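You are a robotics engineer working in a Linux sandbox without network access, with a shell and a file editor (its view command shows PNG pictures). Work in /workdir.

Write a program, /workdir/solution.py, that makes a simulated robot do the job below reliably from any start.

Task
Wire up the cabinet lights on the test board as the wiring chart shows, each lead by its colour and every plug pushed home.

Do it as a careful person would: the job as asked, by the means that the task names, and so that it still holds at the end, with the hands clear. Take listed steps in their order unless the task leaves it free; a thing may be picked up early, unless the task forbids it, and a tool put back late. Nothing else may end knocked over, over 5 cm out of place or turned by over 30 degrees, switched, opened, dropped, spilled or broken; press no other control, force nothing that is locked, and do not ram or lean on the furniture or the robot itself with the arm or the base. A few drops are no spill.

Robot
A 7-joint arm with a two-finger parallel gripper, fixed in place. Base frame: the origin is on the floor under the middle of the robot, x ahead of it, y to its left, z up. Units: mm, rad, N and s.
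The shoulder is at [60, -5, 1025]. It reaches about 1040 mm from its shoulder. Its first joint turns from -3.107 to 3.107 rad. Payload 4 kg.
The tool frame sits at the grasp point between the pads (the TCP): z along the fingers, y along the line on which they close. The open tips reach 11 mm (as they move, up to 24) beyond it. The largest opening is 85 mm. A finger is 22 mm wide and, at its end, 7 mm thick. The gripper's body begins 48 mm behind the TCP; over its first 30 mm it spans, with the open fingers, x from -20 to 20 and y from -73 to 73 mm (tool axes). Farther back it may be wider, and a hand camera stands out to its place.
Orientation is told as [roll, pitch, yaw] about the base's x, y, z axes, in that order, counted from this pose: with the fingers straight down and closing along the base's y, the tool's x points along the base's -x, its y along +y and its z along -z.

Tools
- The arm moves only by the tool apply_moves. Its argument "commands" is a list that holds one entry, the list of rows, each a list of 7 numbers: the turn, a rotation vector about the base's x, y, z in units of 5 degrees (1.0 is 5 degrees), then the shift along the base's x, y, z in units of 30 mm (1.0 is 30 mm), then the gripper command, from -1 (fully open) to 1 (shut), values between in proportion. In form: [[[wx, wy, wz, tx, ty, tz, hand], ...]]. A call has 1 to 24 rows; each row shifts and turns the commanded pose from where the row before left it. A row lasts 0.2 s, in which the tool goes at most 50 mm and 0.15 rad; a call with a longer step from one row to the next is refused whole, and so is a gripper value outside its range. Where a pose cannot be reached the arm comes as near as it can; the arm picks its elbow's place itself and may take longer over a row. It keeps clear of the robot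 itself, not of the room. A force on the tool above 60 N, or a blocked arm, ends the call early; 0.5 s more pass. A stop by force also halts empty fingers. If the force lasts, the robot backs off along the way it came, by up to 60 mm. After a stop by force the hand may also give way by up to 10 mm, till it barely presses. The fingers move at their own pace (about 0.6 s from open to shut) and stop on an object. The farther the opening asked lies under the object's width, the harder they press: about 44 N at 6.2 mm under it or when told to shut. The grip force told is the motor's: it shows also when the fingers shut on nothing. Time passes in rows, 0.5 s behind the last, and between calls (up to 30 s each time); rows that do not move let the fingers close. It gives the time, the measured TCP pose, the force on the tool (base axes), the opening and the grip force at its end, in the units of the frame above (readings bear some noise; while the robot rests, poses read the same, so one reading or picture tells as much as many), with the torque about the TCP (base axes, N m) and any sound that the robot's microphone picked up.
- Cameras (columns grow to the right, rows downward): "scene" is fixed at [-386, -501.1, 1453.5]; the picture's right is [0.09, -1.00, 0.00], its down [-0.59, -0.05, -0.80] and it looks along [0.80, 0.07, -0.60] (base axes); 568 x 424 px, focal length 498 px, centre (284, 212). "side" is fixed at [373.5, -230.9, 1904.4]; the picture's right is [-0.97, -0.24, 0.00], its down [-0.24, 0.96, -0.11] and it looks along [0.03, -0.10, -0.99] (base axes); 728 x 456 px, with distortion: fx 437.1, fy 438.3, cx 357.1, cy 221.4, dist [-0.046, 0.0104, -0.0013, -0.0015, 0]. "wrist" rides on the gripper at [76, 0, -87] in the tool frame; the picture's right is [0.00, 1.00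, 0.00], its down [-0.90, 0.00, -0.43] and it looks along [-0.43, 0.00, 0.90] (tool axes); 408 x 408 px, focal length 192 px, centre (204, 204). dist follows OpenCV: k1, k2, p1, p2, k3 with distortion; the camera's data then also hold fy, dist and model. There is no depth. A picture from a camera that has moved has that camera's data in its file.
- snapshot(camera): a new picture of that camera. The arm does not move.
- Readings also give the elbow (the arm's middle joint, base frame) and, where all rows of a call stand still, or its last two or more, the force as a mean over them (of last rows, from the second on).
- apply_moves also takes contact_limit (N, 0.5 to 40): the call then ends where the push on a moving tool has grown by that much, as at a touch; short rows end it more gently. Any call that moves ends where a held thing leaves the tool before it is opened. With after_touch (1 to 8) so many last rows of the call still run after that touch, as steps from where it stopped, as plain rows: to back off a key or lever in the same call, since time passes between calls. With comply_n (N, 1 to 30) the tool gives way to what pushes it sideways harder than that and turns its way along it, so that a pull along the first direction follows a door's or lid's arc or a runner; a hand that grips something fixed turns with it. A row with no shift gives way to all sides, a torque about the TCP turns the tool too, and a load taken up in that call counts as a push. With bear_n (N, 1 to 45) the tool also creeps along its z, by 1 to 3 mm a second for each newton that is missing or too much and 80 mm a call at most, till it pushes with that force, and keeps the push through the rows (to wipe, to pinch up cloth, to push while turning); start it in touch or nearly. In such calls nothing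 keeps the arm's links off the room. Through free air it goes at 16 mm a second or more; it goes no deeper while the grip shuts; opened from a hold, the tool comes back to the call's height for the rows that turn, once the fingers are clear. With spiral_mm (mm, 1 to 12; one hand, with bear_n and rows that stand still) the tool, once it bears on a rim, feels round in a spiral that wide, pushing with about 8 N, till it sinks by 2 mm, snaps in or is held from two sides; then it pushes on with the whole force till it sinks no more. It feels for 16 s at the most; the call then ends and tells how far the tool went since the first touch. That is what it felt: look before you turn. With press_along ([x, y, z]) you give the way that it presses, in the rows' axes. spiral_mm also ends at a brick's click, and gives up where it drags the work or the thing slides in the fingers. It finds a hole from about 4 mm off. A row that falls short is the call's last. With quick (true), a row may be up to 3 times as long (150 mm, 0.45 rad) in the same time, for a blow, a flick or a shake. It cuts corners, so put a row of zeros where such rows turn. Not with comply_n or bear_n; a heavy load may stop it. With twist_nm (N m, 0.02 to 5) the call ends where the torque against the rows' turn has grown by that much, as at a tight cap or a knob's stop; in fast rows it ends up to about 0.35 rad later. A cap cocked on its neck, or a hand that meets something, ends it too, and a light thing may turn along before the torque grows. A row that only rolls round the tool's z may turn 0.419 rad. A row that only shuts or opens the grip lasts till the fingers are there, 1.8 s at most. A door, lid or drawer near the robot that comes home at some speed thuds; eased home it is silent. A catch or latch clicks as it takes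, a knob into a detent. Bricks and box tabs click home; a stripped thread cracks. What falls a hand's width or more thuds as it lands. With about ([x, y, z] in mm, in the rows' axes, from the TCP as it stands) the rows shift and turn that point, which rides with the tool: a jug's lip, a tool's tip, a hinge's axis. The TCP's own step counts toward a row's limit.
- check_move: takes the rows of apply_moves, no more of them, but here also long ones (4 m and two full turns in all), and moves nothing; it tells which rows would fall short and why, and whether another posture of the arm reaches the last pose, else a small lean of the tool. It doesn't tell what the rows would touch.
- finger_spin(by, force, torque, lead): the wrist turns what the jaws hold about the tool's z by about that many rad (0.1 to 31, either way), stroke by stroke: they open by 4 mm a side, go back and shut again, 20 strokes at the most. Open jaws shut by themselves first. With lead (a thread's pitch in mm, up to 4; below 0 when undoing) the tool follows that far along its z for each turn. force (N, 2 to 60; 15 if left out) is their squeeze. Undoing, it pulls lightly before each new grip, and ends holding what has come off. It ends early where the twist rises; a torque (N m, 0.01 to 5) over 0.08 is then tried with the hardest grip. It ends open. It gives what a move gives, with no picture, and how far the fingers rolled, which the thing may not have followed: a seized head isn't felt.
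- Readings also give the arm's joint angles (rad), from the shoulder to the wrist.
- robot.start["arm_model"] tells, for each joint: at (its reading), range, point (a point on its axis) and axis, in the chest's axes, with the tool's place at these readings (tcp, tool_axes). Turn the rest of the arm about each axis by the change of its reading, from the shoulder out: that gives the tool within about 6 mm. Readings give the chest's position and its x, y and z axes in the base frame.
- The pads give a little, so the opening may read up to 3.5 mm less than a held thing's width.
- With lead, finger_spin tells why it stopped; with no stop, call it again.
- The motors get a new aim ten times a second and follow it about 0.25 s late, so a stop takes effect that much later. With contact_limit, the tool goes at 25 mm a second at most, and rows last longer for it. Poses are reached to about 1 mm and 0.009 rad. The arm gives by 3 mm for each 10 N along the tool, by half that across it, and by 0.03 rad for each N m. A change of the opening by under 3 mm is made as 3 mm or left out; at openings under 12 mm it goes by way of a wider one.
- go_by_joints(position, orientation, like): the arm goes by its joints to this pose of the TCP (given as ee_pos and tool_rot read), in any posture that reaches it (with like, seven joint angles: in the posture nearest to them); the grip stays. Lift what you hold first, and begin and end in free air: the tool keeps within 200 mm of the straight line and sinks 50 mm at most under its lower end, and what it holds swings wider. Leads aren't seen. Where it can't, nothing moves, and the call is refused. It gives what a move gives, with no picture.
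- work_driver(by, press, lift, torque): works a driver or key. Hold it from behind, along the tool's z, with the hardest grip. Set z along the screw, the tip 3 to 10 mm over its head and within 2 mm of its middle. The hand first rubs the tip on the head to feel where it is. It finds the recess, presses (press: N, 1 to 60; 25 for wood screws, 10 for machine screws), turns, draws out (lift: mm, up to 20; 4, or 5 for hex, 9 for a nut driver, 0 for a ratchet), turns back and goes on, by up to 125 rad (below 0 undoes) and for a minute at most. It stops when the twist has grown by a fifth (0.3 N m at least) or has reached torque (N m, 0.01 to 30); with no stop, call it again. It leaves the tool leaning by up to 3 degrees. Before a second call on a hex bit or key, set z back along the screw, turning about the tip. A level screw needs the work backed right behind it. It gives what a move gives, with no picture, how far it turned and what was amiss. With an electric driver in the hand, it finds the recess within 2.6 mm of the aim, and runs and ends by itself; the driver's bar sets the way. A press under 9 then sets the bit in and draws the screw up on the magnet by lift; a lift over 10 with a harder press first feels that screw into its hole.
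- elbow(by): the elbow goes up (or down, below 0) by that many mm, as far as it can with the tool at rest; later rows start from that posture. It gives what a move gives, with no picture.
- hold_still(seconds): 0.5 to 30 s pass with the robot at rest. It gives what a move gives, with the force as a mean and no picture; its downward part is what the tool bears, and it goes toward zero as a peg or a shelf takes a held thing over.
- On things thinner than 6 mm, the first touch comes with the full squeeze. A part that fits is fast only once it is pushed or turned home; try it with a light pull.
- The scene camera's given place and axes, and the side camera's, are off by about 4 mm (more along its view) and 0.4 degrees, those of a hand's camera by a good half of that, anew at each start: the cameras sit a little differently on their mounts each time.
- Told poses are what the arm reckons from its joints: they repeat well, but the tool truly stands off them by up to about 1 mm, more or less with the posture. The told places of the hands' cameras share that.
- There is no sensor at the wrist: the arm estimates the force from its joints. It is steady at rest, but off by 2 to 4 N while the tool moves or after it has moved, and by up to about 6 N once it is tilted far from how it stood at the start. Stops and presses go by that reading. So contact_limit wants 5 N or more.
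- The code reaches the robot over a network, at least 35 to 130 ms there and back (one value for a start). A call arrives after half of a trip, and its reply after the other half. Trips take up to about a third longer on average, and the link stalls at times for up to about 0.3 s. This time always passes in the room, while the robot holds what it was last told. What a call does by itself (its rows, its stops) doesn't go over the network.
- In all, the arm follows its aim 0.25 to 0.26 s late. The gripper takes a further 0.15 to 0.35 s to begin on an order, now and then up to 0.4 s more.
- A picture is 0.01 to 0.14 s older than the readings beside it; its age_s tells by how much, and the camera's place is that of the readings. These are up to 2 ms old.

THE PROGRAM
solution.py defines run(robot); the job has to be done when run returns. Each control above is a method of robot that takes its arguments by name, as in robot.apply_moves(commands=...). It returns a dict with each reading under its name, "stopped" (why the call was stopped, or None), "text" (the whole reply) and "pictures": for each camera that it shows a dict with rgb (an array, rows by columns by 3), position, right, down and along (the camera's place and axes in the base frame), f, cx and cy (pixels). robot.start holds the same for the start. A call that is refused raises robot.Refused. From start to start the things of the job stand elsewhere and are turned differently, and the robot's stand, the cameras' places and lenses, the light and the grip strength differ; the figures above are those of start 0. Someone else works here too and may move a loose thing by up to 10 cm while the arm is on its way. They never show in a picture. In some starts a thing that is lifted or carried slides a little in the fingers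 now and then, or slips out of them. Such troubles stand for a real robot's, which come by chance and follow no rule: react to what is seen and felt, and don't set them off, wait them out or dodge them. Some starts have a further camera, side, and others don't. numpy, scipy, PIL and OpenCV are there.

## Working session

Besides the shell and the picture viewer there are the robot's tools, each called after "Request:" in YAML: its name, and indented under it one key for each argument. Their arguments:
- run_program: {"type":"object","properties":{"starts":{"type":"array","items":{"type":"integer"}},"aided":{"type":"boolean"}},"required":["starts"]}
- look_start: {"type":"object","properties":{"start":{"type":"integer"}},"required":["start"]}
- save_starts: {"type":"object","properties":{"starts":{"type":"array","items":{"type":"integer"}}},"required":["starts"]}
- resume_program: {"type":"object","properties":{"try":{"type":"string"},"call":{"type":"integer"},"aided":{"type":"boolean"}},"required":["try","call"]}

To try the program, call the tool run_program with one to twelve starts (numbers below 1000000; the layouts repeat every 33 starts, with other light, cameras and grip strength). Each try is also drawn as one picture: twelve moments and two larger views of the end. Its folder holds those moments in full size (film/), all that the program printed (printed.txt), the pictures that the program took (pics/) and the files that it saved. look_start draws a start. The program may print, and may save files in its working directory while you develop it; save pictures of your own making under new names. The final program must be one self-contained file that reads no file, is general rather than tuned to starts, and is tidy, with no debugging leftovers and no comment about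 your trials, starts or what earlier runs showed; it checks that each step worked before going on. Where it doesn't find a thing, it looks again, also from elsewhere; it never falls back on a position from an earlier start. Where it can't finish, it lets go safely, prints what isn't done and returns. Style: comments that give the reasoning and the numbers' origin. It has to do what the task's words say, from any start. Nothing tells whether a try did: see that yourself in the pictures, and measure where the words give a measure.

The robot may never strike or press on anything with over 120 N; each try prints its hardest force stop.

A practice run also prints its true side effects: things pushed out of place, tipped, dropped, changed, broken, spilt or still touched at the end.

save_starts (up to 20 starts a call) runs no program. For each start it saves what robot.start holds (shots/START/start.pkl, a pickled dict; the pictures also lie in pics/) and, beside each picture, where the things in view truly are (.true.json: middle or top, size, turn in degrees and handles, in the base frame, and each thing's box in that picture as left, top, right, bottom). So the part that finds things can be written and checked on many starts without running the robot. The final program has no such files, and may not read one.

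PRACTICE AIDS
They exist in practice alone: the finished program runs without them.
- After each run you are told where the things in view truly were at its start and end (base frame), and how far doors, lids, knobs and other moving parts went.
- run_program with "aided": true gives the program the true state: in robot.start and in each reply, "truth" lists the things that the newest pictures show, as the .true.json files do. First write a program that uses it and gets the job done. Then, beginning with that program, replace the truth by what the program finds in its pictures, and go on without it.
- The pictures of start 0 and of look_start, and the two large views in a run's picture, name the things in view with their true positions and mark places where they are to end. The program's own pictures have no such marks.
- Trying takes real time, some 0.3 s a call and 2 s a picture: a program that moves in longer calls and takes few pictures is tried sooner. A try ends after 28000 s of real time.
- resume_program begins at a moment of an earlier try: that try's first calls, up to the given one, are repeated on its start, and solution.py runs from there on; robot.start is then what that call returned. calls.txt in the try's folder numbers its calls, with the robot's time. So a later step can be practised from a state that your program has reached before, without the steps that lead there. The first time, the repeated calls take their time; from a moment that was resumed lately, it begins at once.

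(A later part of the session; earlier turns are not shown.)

```bash
cd /workdir && cat src/a_model.py src/b_view.py src/c_board.py
```

```text
"""Wires up the cabinet-light test board: eight plugs, each into the socket of its colour.

Lengths are in mm, angles in rad. The board's frame has its origin in the middle of its top
face: u runs along the row of sockets (left to right for someone facing them), v is the way
a plug goes in, and z is up.
"""
import math
from collections import namedtuple
from contextlib import suppress

import cv2
import numpy as np
from scipy.ndimage import map_coordinates
from scipy.optimize import least_squares
from scipy.spatial.transform import Rotation

# ---------------------------------------------------------------------------------------------
# The parts' own dimensions, as measured on them. Where they stand is found in the pictures.
# ---------------------------------------------------------------------------------------------

# Solid blocks, each as its (u, v, z) low corner and high corner. The first is the wooden board.
BLOCKS = np.array([
    [[-465, -128, -21], [465, 128, 0]],
    [[-265, -20, 0], [-165, 46, 40]],  # LED driver
    [[-141, -20, 0], [-59, 46, 40]],  # door sensor
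    [[-34, -20, 0], [86, 46, 40]],  # splitter
    [[114, -20, 0], [178, 46, 40]],  # puck light
    [[214, -20, 0], [258, 46, 40]],  # the bar light's inlet
    [[-202, 50, 0], [258, 86, 20]],  # bar light
], float)
ROUNDING = 2.5  # radius of the blocks' edges
TABLE_Z = BLOCKS[0, 0, 2]

# The sockets' mouths, left to right as the chart draws them too.
SOCKET_NAMES = ("driver OUT", "sensor IN", "sensor OUT", "splitter IN",
                "splitter A", "splitter B", "puck light IN", "bar light IN")
SOCKETS = np.array([[u, -20, 20] for u in (-215, -119, -81, -12, 26, 64, 146, 236)], float)
ON_BLACK = (1, 2)  # on the black sensor only a socket's pale rim shows

# A plug: a 12 x 12 x 26 body, a 10 mm barrel ahead of it and a 10 mm cord sleeve behind.
PLUG_HALF_WIDTH = 6.0
PLUG_HALF_LENGTH = 13.0
BARREL_LENGTH = 10.0
CORD_LENGTH = 330.0
CORD_RADIUS = 1.9
COLOURS = ("black", "red", "yellow", "blue")

UP = np.array([0.0, 0.0, 1.0])


def turn(rotvec):
    return Rotation.from_rotvec(rotvec).as_matrix()


def heading(angle):
    return np.array([math.cos(angle), math.sin(angle), 0.0])


def wrapped(angle):
    return (angle + math.pi) % (2 * math.pi) - math.pi


class Board:
    """Where the board lies: (x, y, z, yaw) of its frame in the base frame."""

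    def __init__(self, pose):
        self.pose = np.array(pose, float)
        self.origin, self.yaw = self.pose[:3], self.pose[3]
        self.axes = turn(self.yaw * UP)

    def to_base(self, points):
        return np.asarray(points, float) @ self.axes.T + self.origin

    def from_base(self, points):
        return (np.asarray(points, float) - self.origin) @ self.axes

    def first_hit(self, eye, rays):
        """For rays from the eye (base frame): which block each meets first (-1: none), how far."""
        slopes = rays @ self.axes
        slopes = np.where(np.abs(slopes) < 1e-9, 1e-9, slopes)
        crossings = (BLOCKS - self.from_base(eye)) / slopes[:, None, None, :]
        enter, leave = crossings.min(2).max(2), crossings.max(2).min(2)
        distance = np.where((enter < leave) & (enter > 0), enter, np.inf)
        nearest = distance.min(1)
        return np.where(np.isfinite(nearest), distance.argmin(1), -1), nearest


# ---------------------------------------------------------------------------------------------
# Pictures
# ---------------------------------------------------------------------------------------------

def ramp(values, zero, one):
    return np.clip((values - zero) / (one - zero), 0, 1)


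class View:
    """A picture with its camera. mount is the camera's true shift and turn, in its own axes."""

    def __init__(self, picture, mount=np.zeros(6)):
        self.focal = float(picture["f"])
        # The given centre counts from a pixel's corner, array indices from its middle.
        self.centre = np.array([picture["cx"], picture["cy"]], float) - 0.5
        rgb = np.ascontiguousarray(picture["rgb"])
        if picture.get("dist") is not None:
            ideal = np.array([[self.focal, 0, self.centre[0]], [0, self.focal, self.centre[1]], [0, 0, 1]])
            lens = ideal.copy()
            lens[1, 1] = picture.get("fy", self.focal)
            rgb = cv2.undistort(rgb, lens, np.array(picture["dist"], float), None, ideal)
        self.rgb = rgb.astype(np.float32)
        self.told_eye = np.array(picture["position"], float)
        self.told_axes = np.array([picture["right"], picture["down"], picture["along"]], float).T
        self.clear = np.ones(rgb.shape[:2], np.float32)  # 0 where the gripper is in the way
        # Colour ratios don't change with shadow or exposure. The 4 tames the grain in the dark.
        logs = np.log(cv2.GaussianBlur(self.rgb, (0, 0), 0.7) + 4)
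        self.red_by_blue = logs[..., 0] - logs[..., 2]
        self.red_by_green = logs[..., 0] - logs[..., 1]
        self.set_mount(mount)

    def set_mount(self, mount):
        self.eye = self.told_eye + self.told_axes @ mount[:3]
        self.axes = self.told_axes @ turn(mount[3:])

    def project(self, points):
        local = (np.asarray(points, float) - self.eye) @ self.axes
        return local[..., :2] / np.maximum(local[..., 2:], 1e-3) * self.focal + self.centre

    def rays(self, pixels):
        flat = (np.asarray(pixels, float) - self.centre) / self.focal
        rays = np.concatenate([flat, np.ones_like(flat[..., :1])], -1) @ self.axes.T
        return rays / np.linalg.norm(rays, axis=-1, keepdims=True)

    @staticmethod
    def at(image, pixels):
        """The image's values at these pixels; 0 outside it."""
        return map_coordinates(image, [pixels[..., 1], pixels[..., 0]], order=1)

    def shows(self, pixels):
        return self.at(self.clear, pixels) > 0.99

    def mask_gripper(self, tcp, tool_axes, opening):
        """Blanks out each finger, its linkage and the palm: boxes in the tool frame, with a margin."""
        gap = opening / 2 - 1
        tip = 25 - 12 * (opening / 85) ** 2  # the tips stand out 24 when shut, 11 when wide open
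        parts = [[(12, gap, tip), (12, gap + 10, tip), (12, gap, tip - 40), (13, gap + 18, tip - 38)],
                 [(13, gap, tip - 38), (12, gap + 31, tip - 45), (12, 75, -50), (20, 75, -75), (20, 10, -60)],
                 [(20, 0, -50), (20, 40, -50), (20, 0, -75), (20, 40, -75)]]
        for part in parts:
            for side in (1, -1):
                corners = np.array([(x * sign, y * side, z) for x, y, z in part for sign in (1, -1)])
                outline = cv2.convexHull(self.project(corners @ tool_axes.T + tcp).round().astype(np.int32))
                cv2.fillConvexPoly(self.clear, outline, 0)

    def woodness(self):
        """1 on wood, 0 elsewhere. ln(red/blue) is 0.43 to 0.65 on the board and under 0.12 on grey."""
        return ramp(self.red_by_blue, 0.18, 0.33) * (self.red_by_blue < 1.0) * (self.red_by_green < 0.45)

    def likeness(self, colour, board):
        """How much each pixel has a lead's colour (0 to 1), and where that can be told at all.

        Each ramp lies midway between the lead's colour ratio and that of the wood or the grey table.
        """
        if colour == "yellow":
            return ramp(self.red_by_blue, 0.75, 1.15) * ramp(self.red_by_green, 0.7, 0.5), self.clear
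        if colour == "red":
            return ramp(self.red_by_green, 0.4, 0.8), self.clear
        if colour == "blue":
            return ramp(self.red_by_blue, 0.0, -0.5), self.clear
        # Black has no hue. On the wood it shows as a lack of warmth (its top can shine as bright as
        # the table), on the table as much darker than that. Against the devices it can't be told.
        red = self.rgb[..., 0]
        pixels = np.indices(red.shape)[::-1].reshape(2, -1).T
        block = board.first_hit(self.eye, self.rays(pixels))[0].reshape(red.shape)

        def against(image, surface):
            level = cv2.morphologyEx(cv2.blur(image, (5, 5)) * surface, cv2.MORPH_CLOSE, np.ones((35, 35)))
            return image / np.maximum(level, 1e-3)

        wood = cv2.erode((block == 0).astype(np.float32), np.ones((5, 5)))
        warmth = against(np.minimum(self.red_by_blue, 0.6), wood)  # shaded wood keeps its warmth
        on_wood = wood * np.maximum(ramp(warmth, 0.7, 0.45), ramp(against(red, wood), 0.7, 0.45) * ramp(warmth, 1.0, 0.85))
        on_table = ramp(against(red, block < 0), 0.75, 0.55) * (block < 0) * (self.red_by_blue < 0.35)
        on_table = cv2.morphologyEx(on_table, cv2.MORPH_CLOSE, np.ones((7, 7)))
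        return np.maximum(on_wood, on_table) * ramp(self.red_by_blue, -0.5, -0.3), self.clear * (wood + (block < 0))


# ---------------------------------------------------------------------------------------------
# Finding the board
# ---------------------------------------------------------------------------------------------

def search_board(views, heights):
    """The best match of 'a wooden oblong of the board's size with no wood round it', and its score.

    The pictures are laid flat on a level plane; only at the right height has the oblong its true
    size. A perfect match scores 1.
    """
    cell = 10.0
    axis = np.arange(-1300, 1301, cell)  # the arm's reach plus half the board's length
    x, y = np.meshgrid(axis, axis)
    du, dv = np.meshgrid(*[np.arange(-540, 541, cell)] * 2)
    yaws = np.radians(np.arange(0, 180, 2.5))
    spectra = []
    for yaw in yaws:
        u = np.abs(du * math.cos(yaw) + dv * math.sin(yaw))
        v = np.abs(dv * math.cos(yaw) - du * math.sin(yaw))
        outside = np.maximum(u - BLOCKS[0, 1, 0], v - BLOCKS[0, 1, 1])
        wood = (outside < 0) & ((u > 290) | (v > 95))  # the devices take up the middle
        ring = (outside > 10) & (outside < 50)
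        pattern = wood / wood.sum() - ring / ring.sum()
        spectra.append(np.conj(np.fft.rfft2(pattern, (288, 288))))
    maps = [(view.woodness() - 0.5) * view.clear for view in views]
    best, pose = -1.0, None
    for z in heights:
        plane = np.stack([x, y, np.full_like(x, z)], -1)
        flat = sum(view.at(image, view.project(plane)) for view, image in zip(views, maps))
        spectrum = np.fft.rfft2(np.clip(flat, -0.5, 0.5), (288, 288))
        fitting = len(axis) - len(du) + 1
        for yaw, pattern in zip(yaws, spectra):
            score = np.fft.irfft2(spectrum * pattern)[:fitting, :fitting]
            row, column = np.unravel_index(score.argmax(), score.shape)
            if score[row, column] > best:
                best = score[row, column]
                pose = [axis[column + len(du) // 2], axis[row + len(du) // 2], z, yaw]
    if heading(pose[3] + math.pi / 2)[:2] @ pose[:2] < 0:  # the sockets face the robot
        pose[3] -= math.pi
    return Board(pose), best


def block_edges():
    """Points every 8 mm along the blocks' edges: place, direction and the edge's number."""
    points, directions, numbers = [], [], []
    for block in BLOCKS:
        for along in range(3):
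            a, b = (along + 1) % 3, (along + 2) % 3
            for i, j in ((0, 0), (0, 1), (1, 0), (1, 1)):
                number = len(numbers) and numbers[-1] + 1
                for t in np.arange(block[0, along] + 6, block[1, along] - 5, 8):  # corners are rounded
                    point = np.zeros(3)
                    point[[along, a, b]] = t, block[i, a], block[j, b]
                    points.append(point)
                    directions.append(np.eye(3)[along])
                    numbers.append(number)
    upper = np.array(points)[:, 2] >= 0  # the board's shaded sides melt into their shadow on the table
    return np.array(points)[upper], np.array(directions)[upper], np.array(numbers)[upper]


EDGE_POINTS, EDGE_DIRECTIONS, EDGE_NUMBERS = block_edges()


def peak_offset(before, peak, after):
    """Where the parabola through three neighbouring values peaks, from the middle one."""
    return 0.5 * (before - after) / np.minimum(before + after - 2 * peak, -1e-9)


def find_edges(view, board, reach):
    """Looks across each edge where wood should end, up to reach px either way, for where it does.

    Gives the sightings as rows (u, v, z, column, row, normal x, normal y, error in px), and the
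    number of places that were looked at.
    """
    points = board.to_base(EDGE_POINTS)
    pixels = view.project(points)
    tangent = view.project(board.to_base(EDGE_POINTS + EDGE_DIRECTIONS)) - pixels
    normal = tangent[:, ::-1] * [1, -1] / (np.linalg.norm(tangent, axis=1, keepdims=True) + 1e-9)
    wood = [board.first_hit(view.eye, view.rays(pixels + side * normal))[0] == 0 for side in (3, 0.2, -0.2, -3)]
    unhidden = board.first_hit(view.eye, view.rays(pixels))[1] > np.linalg.norm(points - view.eye, axis=1) - 1
    normal *= np.where(wood[0], 1, -1)[:, None]  # now it points into the wood
    keep = ((wood[0] == wood[1]) & (wood[1] != wood[2]) & (wood[2] == wood[3]) & unhidden
            & view.shows(pixels + 5 * normal) & view.shows(pixels - 5 * normal))
    pixels, normal = pixels[keep], normal[keep]
    steps = np.arange(-reach - 3, reach + 3.1, 0.5)
    lines = pixels[:, None] + steps[:, None] * normal[:, None]
    # Red minus blue mixes linearly at an edge, so its steepest rise is unbiased; the colour ratio
    # 3 px to either side tells an end of the wood from a shadow's edge or a cord.
    warmth = view.at(cv2.GaussianBlur(view.rgb[..., 0] - view.rgb[..., 2], (0, 0), 1.0), lines)
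    ratio, seen = view.at(view.red_by_blue, lines), view.shows(lines)
    rise = np.gradient(warmth, axis=1)
    inner, outer = ratio[:, 12:], ratio[:, :-12]
    likely = (inner > 0.3) & (inner < 1.0) & (inner - outer > 0.15) & (outer > -0.4) & seen[:, 12:] & seen[:, :-12]
    best = np.where(likely, rise[:, 6:-6], 0).argmax(1) + 6
    n = np.arange(len(best))
    before, peak, after = rise[n, best - 1], rise[n, best], rise[n, best + 1]
    found = likely[n, best - 6] & (peak >= np.maximum(before, after))
    offset = steps[best] + 0.5 * peak_offset(before, peak, after)
    # A rounded edge shows inside the sharp one, most so when it is seen along its diagonal.
    numbers, sight = EDGE_NUMBERS[keep], EDGE_POINTS[keep] - board.from_base(view.eye)
    across = np.cross(sight, EDGE_DIRECTIONS[keep])
    inset = ROUNDING * (np.abs(across).sum(1) / np.linalg.norm(across, axis=1) - 1)
    offset += inset * view.focal / np.linalg.norm(sight, axis=1)
    # Contact shadow shifts a whole edge by some 0.7 px, so its points don't average out.
    error = 0.7 * np.sqrt(np.bincount(numbers, minlength=1)[numbers])
    rows = np.column_stack([EDGE_POINTS[keep], pixels + offset[:, None] * normal, normal, error])
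    return rows[found], len(rows)


def find_sockets(view, board, empty, reach):
    """Finds the empty sockets' mouths within reach mm; rows as from find_edges, two a socket."""
    cell = 0.25
    radius = np.hypot(*np.meshgrid(*[np.arange(-6, 6.01, cell)] * 2))
    span = np.arange(-6 - reach, 6.01 + reach, cell)
    du, dz = np.meshgrid(span, span)
    grey = view.rgb.mean(2)
    rows = []
    for k in empty:
        patch = view.project(board.to_base(SOCKETS[k] + np.stack([du, 0 * du, dz], -1)))
        sight = SOCKETS[k] - board.from_base(view.eye)
        # A mouth seen flatter than about 17 degrees is a mere slit.
        if sight[1] < 0.3 * np.linalg.norm(sight) or not view.shows(patch[::8, ::8]).all():
            continue
        # The hole is 6.6 mm wide, its rim 8.2 mm. A thin rim never matches as well as a disc.
        pattern, needed = ((radius > 3.1) & (radius < 4.1), 0.7) if k in ON_BLACK else (radius > 3.3, 0.87)
        match = cv2.matchTemplate(view.at(grey, patch), cv2.GaussianBlur(pattern.astype(np.float32), (0, 0), 2),
                                  cv2.TM_CCOEFF_NORMED)
        _, score, _, (i, j) = cv2.minMaxLoc(match)
        if score < needed or min(i, j) == 0 or max(i, j) == len(match) - 1:
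            continue
        shift = np.array([i + peak_offset(*match[j, i - 1:i + 2]), j + peak_offset(*match[j - 1:j + 2, i])])
        shift = shift * cell - reach
        pixel = view.project(board.to_base(SOCKETS[k] + [shift[0], 0, shift[1]]))
        rows += [[*SOCKETS[k], *pixel, *normal, 0.2] for normal in ((1, 0), (0, 1))]
    return np.array(rows).reshape(-1, 8)


def misses(view, board, rows):
    """By how many px each sighting lies off the model."""
    return ((view.project(board.to_base(rows[:, :3])) - rows[:, 3:5]) * rows[:, 5:7]).sum(1)


def fit_board(views, board, leeway, empty=(), mount=None, reaches=(12, 6, 3, 3)):
    """Draws the model onto the edges and sockets that the views show, with a narrowing search.

    leeway is how far x, y, z and yaw may be off. With mount, that of the hand camera is fitted
    as well. Gives the board, the mount, the share of the edges that fit and the sockets seen.
    """
    guess = board.pose
    state = np.concatenate([guess, [] if mount is None else mount])
    # The hand camera sits off its given place by about 2.3 mm and 0.23 degrees.
    prior = np.concatenate([guess, np.zeros(6)])[:len(state)]
    spread = np.concatenate([leeway, [2.3] * 3, [0.004] * 3])[:len(state)]

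    def adopt(values):
        if mount is not None:
            for view in views:
                view.set_mount(values[4:])
        return Board(values[:4])

    for reach in reaches:
        board = adopt(state)
        edges, expected = zip(*[find_edges(view, board, reach) for view in views])
        mouths = [find_sockets(view, board, empty if reach <= 6 else (), 4) for view in views]
        sightings = [np.vstack(pair) for pair in zip(edges, mouths)]

        def residuals(values):
            trial, parts = adopt(values), [(values - prior) / spread]
            for view, rows in zip(views, sightings):
                off = misses(view, trial, rows)
                parts.append(off / np.sqrt(1 + (off * 3 / reach) ** 2) ** 0.8 / rows[:, 7])  # strays count little
            return np.concatenate(parts)

        state = least_squares(residuals, state, x_scale=spread, max_nfev=25).x
    board = adopt(state)
    fitting = sum((np.abs(misses(view, board, rows)) < 2).sum() for view, rows in zip(views, edges))
    # Ten places are counted as fitting beforehand, so that a view with hardly an edge raises no alarm.
    return board, state[4:], (fitting + 10) / (sum(expected) + 10), sum(map(len, mouths)) // 2
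```

```bash
cd /workdir && cat src/d_plug.py src/e_chart.py src/f_arm.py
```

```text
# ---------------------------------------------------------------------------------------------
# Finding plugs
# ---------------------------------------------------------------------------------------------

class Plug:
    """A plug's pose in the base frame: its body's middle, where it points, how far its nose dips."""

    def __init__(self, middle, azimuth, dip=0.0, match=0.0):
        self.middle, self.azimuth, self.dip, self.match = np.array(middle, float), azimuth, dip, match
        self.axes = turn(azimuth * UP) @ turn([0, dip, 0])  # x along the barrel, z up


def plug_parts():
    """The corners of the plug's convex parts, in its own axes: body, sleeve, a stub of cord, barrel."""
    half = np.array([PLUG_HALF_LENGTH, PLUG_HALF_WIDTH, PLUG_HALF_WIDTH])
    signs = np.array([(x, y, z) for x in (1, -1) for y in (1, -1) for z in (1, -1)])
    body = np.vstack([signs * (half - 1.3 * (1 - face)) for face in np.eye(3)])  # 1.3 mm bevels

    def cone(*rings):
        angles = np.arange(10) * math.pi / 5
        return np.array([(x, r * math.cos(a), r * math.sin(a)) for x, r in rings for a in angles])

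    return body, cone((-13, 4), (-23, 2.8)), cone((-23, CORD_RADIUS), (-45, CORD_RADIUS)), cone((13, 2.7), (22, 2.7))


PLUG_PARTS = plug_parts()


def outside_outline(view, parts, middle, axes, pixels):
    """How many px each pixel lies outside the plug's outline (below 0: inside)."""
    distances = []
    for part in parts:
        corners = view.project(part @ axes.T + middle)
        hull = corners[cv2.convexHull(corners.astype(np.float32), returnPoints=False)[:, 0]]
        sides = np.roll(hull, -1, 0) - hull
        normals = sides[:, ::-1] * [1, -1] / (np.linalg.norm(sides, axis=1, keepdims=True) + 1e-9)
        distances.append((pixels @ normals.T - (hull * normals).sum(1)).max(1))
    return np.min(distances, 0)


def fit_outline(sights, colour, pose_of, spread):
    """Fits the plug's outline to the coloured pixels of sights, each (view, likeness, usable).

    pose_of turns the unknowns, which start at 0 and are expected within spread, into the plug's
    middle and axes. Gives them, and the share by which outline and colour overlap (1 is perfect).
    """
    # 12 mm round the plug, up to where the cord may begin to bend away.
    near = np.array([(x, y, z) for x in (-33, 28) for y in (-13, 13) for z in (-6, 6)], float)
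    parts = PLUG_PARTS if colour == "black" else PLUG_PARTS[:3]  # the steel barrel lacks hue, as black does
    shrink = 0.7 if colour == "black" else 0.0  # px; pixels on its rim take on the hue of the wood behind
    values = np.zeros(len(spread))
    for blur in (2.0, 0.8):  # px; the soft outline pulls from afar, the sharp one is exact
        middle, axes = pose_of(values)
        samples = []
        for view, likeness, usable in sights:
            region = np.zeros(usable.shape, np.uint8)
            cv2.fillConvexPoly(region, cv2.convexHull(view.project(near @ axes.T + middle).round().astype(np.int32)), 1)
            rows, columns = np.nonzero(region * usable)
            if len(rows) < 60:
                return values, 0.0
            softened = cv2.GaussianBlur(likeness, (0, 0), blur - 0.5)
            samples.append((view, np.column_stack([columns, rows]).astype(float), softened[rows, columns]))

        def drawn(trial):
            pose = pose_of(trial)
            return np.concatenate([0.5 - 0.5 * np.tanh((outside_outline(view, parts, *pose, pixels) + shrink) / blur)
                                   for view, pixels, _ in samples])

        seen = np.concatenate([sample[2] for sample in samples])
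        values = least_squares(lambda trial: np.concatenate([drawn(trial) - seen, trial / spread]), values,
                               x_scale=spread, max_nfev=12).x
    model = drawn(values)
    return values, np.minimum(model, seen).sum() / max(np.maximum(model, seen).sum(), 1.0)


def fit_plug(sights, colour, guess):
    """The plug near the guess. Its height and dip are left free only with views from two sides."""
    def plug_of(values):
        return Plug(guess.middle + values[:3], guess.azimuth + values[3], guess.dip + values[4])

    def pose_of(values):
        plug = plug_of(values)
        return plug.middle, plug.axes

    spread = [10, 10, 10, 0.5, 0.2] if len(sights) > 1 else [10, 10, 0.02, 0.5, 0.001]
    values, overlap = fit_outline(sights, colour, pose_of, np.array(spread))
    plug = plug_of(values)
    # What can't be seen is no evidence: the match falls with the hidden share of the plug's axis.
    spine = plug.middle + np.arange(-25, 18, 3)[:, None] * plug.axes[:, 0]
    plug.match = overlap * max(view.at(usable, view.project(spine)).mean() for view, _, usable in sights)
    return plug


def resting_place(view, board, point):
    """Where a plug seen towards this point lies: on the board, else on the table beside it."""
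    ray = view.rays(view.project(point))
    for floor in (0.0, TABLE_Z):
        place = view.eye + ray * (board.origin[2] + floor + PLUG_HALF_WIDTH - view.eye[2]) / ray[2]
        if (np.abs(board.from_base(place)[:2]) < BLOCKS[0, 1, :2]).all():
            break
    return place


def find_plugs(view, board, colour, around, radius):
    """The plugs of this colour that the view shows near a point, best match first."""
    cell = 2.0
    axis = np.arange(-radius, radius + 1, cell)
    ray = around - view.eye
    centre = view.eye + ray * (board.origin[2] + PLUG_HALF_WIDTH - view.eye[2]) / ray[2]
    plane = centre + np.stack([*np.meshgrid(axis, axis), np.zeros((len(axis),) * 2)], -1)
    likeness, usable = view.likeness(colour, board)
    flat = view.at(likeness * usable, view.project(plane))
    # The pattern: a body, a cord behind it, and neither beside it or ahead. The gaps leave room for
    # the plug's sides, which show in a slanting view.
    dx, dy = np.meshgrid(*[np.arange(-36, 37, cell)] * 2)
    azimuths = np.radians(np.arange(0, 360, 10))
    scores = []
    for azimuth in azimuths:
        ahead = dx * math.cos(azimuth) + dy * math.sin(azimuth)
        aside = np.abs(dy * math.cos(azimuth) - dx * math.sin(azimuth))
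        body = (np.abs(ahead) < 13) & (aside < 6)
        cord = (ahead < -13) & (ahead > -34) & (aside < 2.5)
        beside = (ahead > -30) & (ahead < 16) & (aside > np.where(ahead < -20, 7, 10)) & (aside < 16)
        before = (ahead > 22) & (ahead < 34) & (aside < 6)
        pattern = 0.75 * (body / body.sum() - beside / beside.sum()) + 0.25 * (cord / cord.sum() - before / before.sum())
        scores.append(cv2.filter2D(flat, -1, pattern.astype(np.float32), borderType=cv2.BORDER_CONSTANT))
    best, way = np.max(scores, 0), np.argmax(scores, 0)
    plugs = []
    for _ in range(6):
        spot = np.unravel_index(best.argmax(), best.shape)
        if best[spot] < 0.5:  # a bare cord scores up to 0.45, a plug 0.6 and more
            break
        best[np.linalg.norm(plane - plane[spot], axis=2) < 20] = 0
        middle = resting_place(view, board, plane[spot])
        if (np.abs(board.from_base(middle)[:2]) > BLOCKS[0, 1, :2] + 130).any():
            continue  # farther from the board than a lead is likely to be pushed: the room's clutter
        plugs += [fit_plug([(view, likeness, usable)], colour, Plug(middle, azimuths[way[spot]] + flip)) for flip in (0, math.pi)]
    distinct = []
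    for plug in sorted(plugs, key=lambda found: -found.match):
        # A poorer match on a plug's own sleeve is no second plug.
        offsets = [(plug.middle - other.middle) @ other.axes for other in distinct]
        if plug.match > 0.6 and all(abs(ahead) > 28 or abs(aside) > 9 for ahead, aside, _ in offsets):
            distinct.append(plug)
    return distinct



CORD_START = 27.0  # from a plug's middle to 4 mm behind its sleeve
CORD_STEP = 8.0


def trace_cord(view, board, colour, plug):
    """Follows the cord from a plug, step by step; gives its places as poses that point to the plug.

    It bends by up to 0.5 rad a step, and is lost for three steps at most where something crosses it.
    """
    likeness, usable = view.likeness(colour, board)
    image = cv2.GaussianBlur(likeness * usable, (0, 0), 1.0)
    bends = np.linspace(-0.5, 0.5, 21)
    point, azimuth = plug.middle - CORD_START * heading(plug.azimuth), plug.azimuth
    places, lost = [], 0
    while len(places) < CORD_LENGTH / CORD_STEP and lost <= 3:
        back = -np.array([heading(azimuth + bend) for bend in bends])
        ahead = point + back[:, None] * np.array([0.5, 1, 1.5, 2])[:, None] * CORD_STEP
        scores = view.at(image, view.project(ahead)).mean(1) - 0.2 * np.abs(bends)
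        lost = 0 if scores.max() > 0.25 else lost + 1
        azimuth += 0 if lost else bends[scores.argmax()]
        point = point - CORD_STEP * heading(azimuth)
        places.append(Plug(resting_place(view, board, point), azimuth, match=scores.max()))
    return places[:len(places) - lost]

# ---------------------------------------------------------------------------------------------
# Reading the chart
# ---------------------------------------------------------------------------------------------

# The chart stands behind the board and draws the sockets in a row, at 0.743 of their true spacing,
# each with an 11 mm wide plug in its lead's colour. That row is some 130 mm over the board's top.
CHART_MARKS = 0.743 * (SOCKETS[:, 0] - SOCKETS[[0, -1], 0].mean())
CHART_ROW = np.array([0.0, 290.0, 130.0])
# The share of the paper's red, green and blue that each ink takes away.
INKS = {"black": (0.78, 0.81, 0.82), "red": (0.33, 0.73, 0.76), "yellow": (0.09, 0.21, 0.66), "blue": (0.7, 0.62, 0.38)}


def read_chart(view, board):
    """The colour that the chart gives each socket, or None if this view doesn't show them all."""
    paper = cv2.morphologyEx(cv2.GaussianBlur(view.rgb, (0, 0), 0.7), cv2.MORPH_CLOSE, np.ones((15, 15)))
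    ink = np.clip(1 - view.rgb / np.maximum(paper, 30), 0, 1) * view.clear[..., None]
    strongest = np.minimum(ink.max(2), 0.5)  # so that pale yellow weighs as much as black
    cell = 2.0
    offsets = np.arange(-190, 191, cell)
    comb = cv2.GaussianBlur((np.abs(offsets[:, None] - CHART_MARKS).min(1) < 5.5).astype(np.float32)[None], (0, 0), 1.0)
    along, behind = np.meshgrid(np.arange(-450, 451, cell), np.arange(-170, 171, 4.0))
    best, marks = 0.0, None
    for yaw in np.radians(np.arange(-35, 36, 1.5)):
        level = along[..., None] * heading(yaw) + behind[..., None] * heading(yaw + math.pi / 2)
        for height in (-12, 0, 12):
            plane = board.to_base(CHART_ROW + level + height * UP)
            flat = view.at(strongest, view.project(plane))
            flat[:, ::2] += 0.02  # keeps the correlation defined where the picture is blank
            _, score, _, (column, row) = cv2.minMaxLoc(cv2.matchTemplate(flat, comb, cv2.TM_CCOEFF_NORMED))
            if score > best:
                best = score
                marks = plane[row, column + len(offsets) // 2] + CHART_MARKS[:, None] * heading(board.yaw + yaw)
    if best < 0.8:  # the row scores over 0.9
        return None
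    pixels = view.project(marks)
    seen = np.array([view.at(cv2.blur(ink[..., channel], (3, 3)), pixels) for channel in range(3)]).T
    # Blur thins an ink but doesn't change its hue, so only the direction is compared.
    inks = np.array([INKS[colour] for colour in COLOURS])
    alike = (seen / np.maximum(np.linalg.norm(seen, axis=1, keepdims=True), 0.15)) @ (inks.T / np.linalg.norm(inks, axis=1))
    wiring = [COLOURS[i] for i in alike.argmax(1)]
    if alike.max(1).min() < 0.98 or any(wiring.count(colour) != 2 for colour in COLOURS):
        return None
    return wiring

# ---------------------------------------------------------------------------------------------
# The arm
# ---------------------------------------------------------------------------------------------

FINGERS_DOWN = np.diag([-1.0, 1.0, -1.0])  # the tool's axes at roll = pitch = yaw = 0
WIDE_OPEN = 85.0
TIP_REACH = 24.0  # of the nearly shut fingers, beyond the TCP
FINGER_HALF_WIDTH = 11.0
FINGER_THICKNESS = 9.0  # with its pad and some play


class Setback(Exception):
    """A step didn't work out."""


def tool_axes(azimuth, lean):
    """Fingers closing level and across the azimuth, leaning forward, the camera behind them."""
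    return turn(azimuth * UP) @ turn([0, -lean, 0]) @ FINGERS_DOWN


class Arm:
    def __init__(self, robot):
        self.robot, self.reading = robot, robot.start
        self.opening = min(robot.start["gripper_width"], WIDE_OPEN)  # as asked, not as measured
        self.camera = (robot.start["pictures"]["wrist"]["position"] - self.tcp) @ self.axes  # in the tool frame
        self.mount = np.zeros(6)
        model = robot.start["arm_model"]
        joints = np.array(model["point"], float)
        self.shoulder = np.array([*joints[0, :2], joints[1, 2]]) + robot.start["chest position"]
        self.hand_length = np.linalg.norm(model["tcp"] - joints[5])
        # 97 % of the full stretch keeps the elbow bent by about 0.5 rad, away from the singularity.
        self.stretch = 0.97 * (np.linalg.norm(joints[3] - joints[1]) + np.linalg.norm(joints[5] - joints[3]))

    @property
    def tcp(self):
        return np.array(self.reading["ee_pos"], float)

    @property
    def axes(self):
        return Rotation.from_euler("xyz", self.reading["tool_rot"]).as_matrix() @ FINGERS_DOWN

    @property
    def attitude(self):
        """The (azimuth, lean) that tool_axes would need to give the present axes."""
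        side, fingers = self.axes[:, 1], self.axes[:, 2]
        azimuth = math.atan2(-side[0], side[1])
        return azimuth, math.atan2(fingers @ heading(azimuth), -fingers[2])

    def bearing(self, point):
        return math.atan2(point[1] - self.shoulder[1], point[0] - self.shoulder[0])

    def reaches(self, tcp, azimuth, lean):
        """The wrist's roll ends 3.05 rad from pointing outward; the elbow's swing takes up to 0.5 of that."""
        wrist = tcp - self.hand_length * tool_axes(azimuth, lean)[:, 2]
        return np.linalg.norm(wrist - self.shoulder) < self.stretch and abs(wrapped(azimuth - self.bearing(tcp))) < 2.5

    def run_rows(self, steps, **options):
        """Runs (turn, shift) steps with the present grip; tells whether they ran without a stop."""
        grip = 1 - 2 * self.opening / WIDE_OPEN
        rows = [[*map(float, np.degrees(rotation) / 5), *map(float, shift / 30), grip] for rotation, shift in steps]
        for first in range(0, len(rows), 24):
            self.reading = self.robot.apply_moves(commands=[rows[first:first + 24]], **options)
            if self.reading["stopped"]:
                return False
        return True

    def steps_to(self, tcp, azimuth, lean, stride):
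        from_azimuth, from_lean = self.attitude
        # The wrist's roll ends half a turn from pointing outward, so it never turns through that.
        from_bearing, to_bearing = self.bearing(self.tcp), self.bearing(tcp)
        swing = (wrapped(azimuth - to_bearing) + wrapped(to_bearing - from_bearing)
                 - wrapped(from_azimuth - from_bearing))
        shift = tcp - self.tcp
        count = math.ceil(max(np.linalg.norm(shift) / stride, math.hypot(swing, lean - from_lean) / 0.11, 1))
        poses = [self.axes] + [tool_axes(from_azimuth + swing * t, from_lean + (lean - from_lean) * t)
                               for t in np.arange(1, count + 1) / count]
        return [(Rotation.from_matrix(b @ a.T).as_rotvec(), shift / count) for a, b in zip(poses, poses[1:])]

    def move(self, tcp, azimuth=None, lean=None, stride=36, within=3.0, **options):
        """Goes straight to a pose and trims it to within so many mm; tells whether it got there."""
        if azimuth is None:
            azimuth, lean = self.attitude
        for _ in range(3):
            if not self.run_rows(self.steps_to(tcp, azimuth, lean, stride), **options):
                return False
            miss = np.linalg.norm(tcp - self.tcp)
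            # Free air reads up to 6 N; more means that something is in the way, and trimming would press on it.
            if miss < within or np.linalg.norm(self.reading["contact_force"]) > 9:
                break
        return miss < within + 2

    def travel(self, tcp, azimuth=None, lean=None, **options):
        """A move that has to get there."""
        if not self.move(tcp, azimuth, lean, **options):
            raise Setback("the hand didn't get where it should")

    def set_opening(self, opening):
        self.opening = opening
        self.run_rows([(np.zeros(3), np.zeros(3))] * 4)  # up to 0.75 s till the fingers start, 0.6 s to go

    def holds(self, width):
        """Whether the fingers are shut on something this wide."""
        return self.opening == 0 and abs(self.reading["gripper_width"] - width) < 2.6

    @property
    def wrist_turned_over(self):
        return self.reading["joint angles"][5] < 0

    def turn_wrist_over(self, bearing, height):
        """Takes the posture in which the wrist's roll is mid-range with the camera behind the fingers."""
        self.move(np.array([*self.tcp[:2], height]))
        place = np.array([*(self.shoulder + 400 * heading(bearing))[:2], height])
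        first = 1 if self.reading["joint angles"][2] > 0 else -1
        for side in (first, -first):
            # That posture for this place, from the arm's model, with the elbow out to either side.
            posture = [bearing + 0.67 * side, 0.3, 0.9 * side, 1.5, 2.9 * side, -1.45, 0.25 * side]
            try:
                self.reading = self.robot.go_by_joints(position=place.tolist(), orientation=[0.0, 0.0, bearing],
                                                       like=posture)
                return
            except self.robot.Refused:
                continue
        raise Setback("the wrist can't be turned over")

    def look(self):
        """A picture from the hand. It's up to 0.14 s older than its pose, so the arm has to be at rest."""
        for _ in range(4):
            view = View(self.robot.snapshot(camera="wrist")["pictures"]["wrist"], self.mount)
            if np.linalg.norm(view.told_eye - self.tcp - self.axes @ self.camera) < 1.2:
                break
            self.reading = self.robot.hold_still(seconds=0.5)
        view.mask_gripper(self.tcp, self.axes, self.reading["gripper_width"])
        return view
```

```bash
cd /workdir && sed -n 1,290p src/g_job.py
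```

```text
# ---------------------------------------------------------------------------------------------
# The job
# ---------------------------------------------------------------------------------------------

GRIP_OPENING = 28.0  # 8 mm to spare each side of a plug, yet it fits between plugs 38 mm apart
TRAVEL_Z = 95.0  # TCP over the board: the tips pass 30 mm over the devices
CARRY_Z = 52.0  # a carried plug's middle: the tips pass just over the devices, the cord stays slack
LANE_V = -70.0  # plugs are carried along here, 27 mm of air between barrel and devices
MOST_LEAN = math.radians(36)  # beyond it the camera comes down on the board
MOST_PULL = 11.0  # N; well over the force reading's error, half of what makes the board slide
HOME = np.array([0.0, -PLUG_HALF_LENGTH, 0.0])  # a seated plug's middle, from its socket's mouth
MOST_GAP = 2.3  # half of the 4.6 mm that a plug stands out while it rests against its catch
BUTTING = 6.8  # a plug stops 4.6 mm short at the catch and 10 at the face; its place in the hand is known to 2

# What the fingers hold: its width, its middle in the tool frame, the lean that keeps it level and,
# for a cord, how far ahead its plug is.
Held = namedtuple("Held", "width middle lean ahead", defaults=[0.0])


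class BoardMoved(Setback):
    """The board is no longer where it was measured."""


def grip_place(plug, lean):
    """The TCP that grips a lying plug.

    The tips' lowest corner stays 1.5 mm over the board and their foremost 4 mm behind the body's
    front, clear of the socket's face.
    """
    sin, cos = math.sin(lean), math.cos(lean)
    return (plug.middle + heading(plug.azimuth) * (PLUG_HALF_LENGTH - 4 - TIP_REACH * sin - FINGER_HALF_WIDTH * cos)
            + UP * (1.5 - PLUG_HALF_WIDTH + TIP_REACH * cos + FINGER_HALF_WIDTH * sin))


class Job:
    def __init__(self, robot):
        self.robot, self.arm = robot, Arm(robot)
        self.safe_height = self.arm.shoulder[2] + 55  # the tips pass over a chart standing on the table
        self.board = None
        self.wiring = None  # each socket's colour
        self.plugged = set()  # sockets with a plug in them
        self.home = set()  # those of them whose plug was seen to be home
        self.expected = {}  # the (u, v) at which each lead's loose end is expected
        self.held = None
        self.grips = 0  # how often the fingers have come down on a lead
        self.dead_ends = []  # for the socket in hand: places where a plug was tried for in vain,
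        self.tows = 0  # and how often its cord was

    @property
    def forward(self):
        return self.board.yaw + math.pi / 2

    @property
    def empty(self):
        return [k for k in range(len(SOCKETS)) if k not in self.plugged]

    def plugged_with(self, colour):
        return [k for k in self.plugged if self.wiring[k] == colour]

    def seated_plug(self, k):
        return Plug(self.board.to_base(SOCKETS[k] + HOME), self.forward)

    # ----- Getting about and looking -----

    def rise(self):
        level = self.board.origin[2] + TRAVEL_Z
        if self.arm.tcp[2] < level - 10:
            self.arm.move(np.array([*self.arm.tcp[:2], level]), stride=25)

    def fly(self, tcp, azimuth, lean):
        """Takes the empty hand to a pose by way of the travel height."""
        self.rise()
        if not self.arm.wrist_turned_over:  # a far leaning hand can straighten the wrist, and it tips back
            u = self.board.from_base(self.arm.tcp)[0]
            self.arm.move(self.board.to_base([u / 2, LANE_V, 2 * TRAVEL_Z]))
            self.arm.turn_wrist_over(self.arm.bearing(self.board.origin), self.safe_height)
        level = self.board.origin[2] + TRAVEL_Z
        if tcp[2] < level - 10:
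            self.arm.travel(np.array([*tcp[:2], level]), azimuth, lean)
        self.arm.travel(tcp, azimuth, lean)

    def view_of(self, point, distance, azimuth, least_lean=0.0, slant=0.3):
        """A picture of a point, leaning as far as the reach needs.

        slant is the sight line's angle to the fingers; 0.3 puts the point just clear of their tips.
        """
        sight = self.arm.camera + distance * np.array([-math.sin(slant), 0, math.cos(slant)])
        for lean in np.arange(least_lean, math.radians(60), 0.02):
            tcp = point - tool_axes(azimuth, lean) @ sight
            if self.arm.reaches(tcp, azimuth, lean):
                self.fly(tcp, azimuth, lean)
                return self.arm.look()
        raise Setback("a place to look at is out of reach")

    def overview(self, u, v=20.0):
        """From 270 mm a picture takes in the board's width and 280 mm to either side."""
        return self.view_of(self.board.to_base([u, v, 0]), 270, self.forward)

    def scene_view(self):
        return View(self.robot.snapshot(camera="scene")["pictures"]["scene"])

    # ----- The board and the chart -----

    def find_board(self):
        """Finds the board roughly, with the fixed camera; failing that the hand looks round too."""
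        heights = np.arange(560.0, 1001.0, 20)  # from a low table to a high bench
        self.board, score = search_board([View(self.robot.start["pictures"]["scene"])], heights)
        views = []
        for bearing in (0.0, -0.8, 0.8, -1.5, 1.5):
            if score > 0.7:  # the board scores 0.8 and more, other woodwork under 0.6
                break
            self.arm.turn_wrist_over(bearing, self.safe_height)
            views.append(self.arm.look())
            self.board, score = search_board(views + [self.scene_view()], heights)
        if score <= 0.7:
            raise Setback("the test board isn't to be seen")
        self.arm.turn_wrist_over(self.arm.bearing(self.board.origin), self.safe_height)

    def feel_height(self):
        """The height of the board's top, by two light touches: pictures tell it only to about 2 mm."""
        heights = []
        self.arm.opening = 0
        for u in (-140, 140):
            self.fly(self.board.to_base([u, LANE_V - 10, TIP_REACH + 22]), self.forward, 0)
            self.arm.move(self.arm.tcp - 32 * UP, stride=2, contact_limit=5)
            if not self.arm.reading["stopped"]:
                raise BoardMoved("the fingertips didn't meet the board")
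            heights.append(self.arm.tcp[2] - TIP_REACH)
        self.arm.opening = WIDE_OPEN
        return min(min(heights) + 0.5, np.mean(heights))  # one that is much higher met a lead

    def survey(self):
        """Measures the board and the camera's mounting together, and notes where the leads lie."""
        self.arm.opening = WIDE_OPEN
        ends = (-330, 330)
        wide = [self.overview(u) for u in ends]
        self.board, _ = search_board(wide, self.board.origin[2] + np.arange(-40, 41, 10))
        self.board, _, fitting, _ = fit_board(wide, self.board, [15, 15, 15, 0.03])
        if fitting < 0.5:  # 0.8 and more where it is right
            raise BoardMoved("the board's outline doesn't fit the pictures")
        self.board = Board([*self.board.origin[:2], self.feel_height(), self.board.yaw])
        # The mounting's error tells from the board's only when the hand is turned and leant.
        close = [self.view_of(self.board.to_base([u, -20, 20]), 170, self.forward + swing, lean)
                 for u, swing, lean in ((170, 0.0, 0.4), (70, 0.7, 0.15), (0, -0.7, 0.15), (-130, 0.0, 0.15))]
        self.board, mount, fitting, mouths = fit_board(wide + close, self.board, [15, 15, 0.3, 0.03],
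                                                       self.empty, self.arm.mount)
        if fitting < 0.6 or mouths < len(self.empty) / 2:
            raise BoardMoved("the board doesn't show clearly enough to be measured")
        self.arm.mount = mount
        for colour in COLOURS:
            plugs = [plug for view, u in zip(wide, ends)
                     for plug in self.loose_plugs(view, colour, self.board.to_base([u, 0, 0]), 260) if self.on_board(plug)]
            clearest = max(plugs, key=lambda plug: plug.match, default=None)
            self.expected[colour] = self.board.from_base(clearest.middle)[:2] if clearest else (0.0, 0.0)

    def locate_board(self):
        for _ in range(4):
            try:
                return self.survey()
            except Setback as setback:
                print("Measuring the board again:", setback)
        raise Setback("the board can't be measured")

    def follow_board(self, view):
        """The board is loose and may have slid: draws it onto the view."""
        board, _, fitting, mouths = fit_board([view], self.board, [1.5, 1.5, 0.005, 0.002], self.empty, reaches=(6, 4, 3))
        if fitting < 0.4 and not mouths:
            raise BoardMoved("the board isn't where it was")
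        self.board = board

    def read_wiring(self):
        """Reads the chart in the fixed camera's picture or, where that fails, with the hand's."""
        self.wiring = read_chart(View(self.robot.start["pictures"]["scene"]), self.board)
        for u, distance in ((0, 420), (-120, 420), (120, 420), (0, 520)):
            if self.wiring:
                return
            self.fly(self.board.to_base([u, LANE_V, 3 * TRAVEL_Z]), self.forward, 0)
            view = self.view_of(self.board.to_base(CHART_ROW + [u, 0, 0]), distance, self.forward, least_lean=0.6)
            self.wiring = read_chart(view, self.board) or read_chart(self.scene_view(), self.board)
        if not self.wiring:
            raise Setback("the wiring chart can't be read")

    # ----- Finding a plug -----

    def on_board(self, plug):
        return self.board.from_base(plug.middle)[2] > 0

    def loose_plugs(self, view, colour, around, radius):
        """The plugs of a colour that the view shows near a point, but for those in sockets."""
        homes = self.board.to_base(SOCKETS[self.plugged_with(colour)] + HOME) - view.eye
        return [plug for plug in find_plugs(view, self.board, colour, around, radius)
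                if (np.linalg.norm(np.cross(homes, view.rays(view.project(plug.middle))), axis=1) > 14).all()]

    def failures_at(self, plug):
        return sum(np.linalg.norm(plug.middle - place) < 20 for place in self.dead_ends)

    def search_plug(self, colour):
        """Looks over the board, from where it is expected outward, for a loose plug of this colour."""
        near_u, near_v = np.clip(self.expected[colour], (-350, -20), (350, 50))
        doubtful = []
        for u, v in [(near_u, near_v), (near_u / 2, -110), (-330, 30), (0, 30), (330, 30)]:
            view = self.overview(u, v)
            self.follow_board(view)
            for_sure = []
            for plug in self.loose_plugs(view, colour, self.board.to_base([u, v, 0]), 260):
                # Shadows and dark clutter beside the board can pass for a black plug.
                clear = plug.match > 0.68 and (colour != "black" or self.on_board(plug)) and self.failures_at(plug) < 4
                (for_sure if clear else doubtful).append(plug)
            if for_sure:  # the one nearer the sockets, unless it has given trouble
                return min(for_sure, key=lambda plug: abs(self.board.from_base(plug.middle)[0]) + 40 * self.failures_at(plug))
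        return max((plug for plug in doubtful if not self.failures_at(plug)), key=lambda plug: plug.match, default=None)

    def leans_for(self, plug):
        """The leans with which the arm reaches the plug and can lift it by 60 mm, least first."""
        return [lean for lean in np.arange(0, MOST_LEAN, 0.02)
                if self.arm.reaches(grip_place(plug, lean) + 60 * UP, plug.azimuth, lean)]

    def measure_plug(self, colour, plug):
        """Looks at the plug from one side and then from just above its grip; gives it and that view."""
        self.arm.opening = GRIP_OPENING
        sights, lean = [], self.leans_for(plug)[0]
        for aside, above in ((95, 62), (0, 42)):
            side = heading(plug.azimuth + math.pi / 2)
            side *= np.sign(side @ (self.arm.shoulder - plug.middle))
            place = grip_place(plug, lean) + aside * side + above * UP
            place[2] = max(place[2], self.board.origin[2] + TIP_REACH + above + 2)  # the tips clear the devices
            (self.arm.travel if sights else self.fly)(place, plug.azimuth, lean)
            view = self.arm.look()
            nearby = [seen for seen in self.loose_plugs(view, colour, plug.middle, 80)
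                      if np.linalg.norm(seen.middle - plug.middle) < (25 if sights else 45)]
            if not nearby:
                raise Setback("the plug isn't where it was")
            plug = min(nearby, key=lambda seen: np.linalg.norm(seen.middle - plug.middle))
            sights.append((view, *view.likeness(colour, self.board)))
        both = fit_plug(sights, colour, plug)
        if both.match < 0.55:
            raise Setback("the two views of the plug don't agree")
        # Lying flat fixes height and dip better than the views do (2 mm, 0.08 rad), unless it clearly doesn't.
        higher = both.middle[2] - plug.middle[2]
        if higher > -8:
            both.middle[2] = max(both.middle[2], plug.middle[2] + PLUG_HALF_LENGTH * abs(both.dip))  # on its edge at least
        return (plug if -8 < higher < 2 and abs(both.dip) < 0.08 else both), view

    # ----- Gripping -----

    def has_room(self, plug, lean, opening):
        """Whether the hand can come down on the plug past the board, the devices and other seated plugs."""
        gap, half = opening / 2, FINGER_HALF_WIDTH
        finger = [(x, y, z) for x in np.linspace(-half, half, 4) for y in (gap, gap + FINGER_THICKNESS) for z in (23, 4, -15)]
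        knuckle = [(x, gap + y, -22) for x in (-half, half) for y in (15, 30)]
        camera = [(x, y, -72) for x in (60, 95) for y in (0, 25)]
        outline = np.vstack([np.array(finger + knuckle + camera) * [1, side, 1] for side in (1, -1)])
        points = self.board.from_base(grip_place(plug, lean) + outline @ tool_axes(plug.azimuth, lean).T)[:, None]
        blocks = np.array([*BLOCKS, *(SOCKETS[k] + [[-6, -36, -6], [6, 0, 6]] for k in self.plugged)])
        beside = ((points[..., :2] < blocks[:, 0, :2] - 2) | (points[..., :2] > blocks[:, 1, :2] + 2)).any(2)
        return (beside | (points[..., 2] > blocks[:, 1, 2])).all()

    @staticmethod
    def crowding(view, leads, plug, width, opening):
        """The share of a finger's way down and in that leads take up; a crossing cord makes about 0.17."""
        way = np.stack(np.meshgrid(np.arange(-15, 12, 1.5), np.arange(width / 2 + 4, opening / 2 + FINGER_THICKNESS + 1),
                                   [-4, 6]), -1)
        return max(view.at(leads, view.project(plug.middle + (way * [1, side, 1]) @ plug.axes.T)).mean() for side in (1, -1))

    def plan_grip(self, view, spots, width):
        """The first of the spots on a lead that the fingers can take: (its index, lean, opening) or None."""
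        # Shadows can pass for black, so that colour counts only once there is a seated plug to spare.
        colours = [colour for colour in COLOURS if colour != "black" or self.plugged_with(colour)]
        leads = np.max([np.multiply(*view.likeness(colour, self.board)) > 0.7 for colour in colours], 0).astype(float)
        most_crowding = 0.07 + 0.04 * self.tows
        for index, spot in enumerate(spots):
            for lean in self.leans_for(spot)[:16:5]:
                for opening in (GRIP_OPENING, 22, 18):  # 18 still leaves 3 mm each side of a plug known to 1
                    if (spot.match > 0.4 and self.has_room(spot, lean, opening)
                            and self.crowding(view, leads, spot, width, opening) < most_crowding):
                        return index, lean, opening
        return None

    def grip(self, spot, width, lean, opening):
        """Comes down on a plug or cord and shuts the fingers on it."""
        self.grips += 1
        place = grip_place(spot, lean)
        above = np.array([*place[:2], max(place[2] + 42, self.board.origin[2] + TIP_REACH + 44)])
        if np.linalg.norm(above - self.arm.tcp) > 25:
            self.fly(above, spot.azimuth, lean)
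        if opening != self.arm.opening:
            self.arm.set_opening(opening)
        self.arm.travel(above, spot.azimuth, lean, within=0.8)
        # The tips have to get under a cord's middle, so for that they come down till they touch.
```

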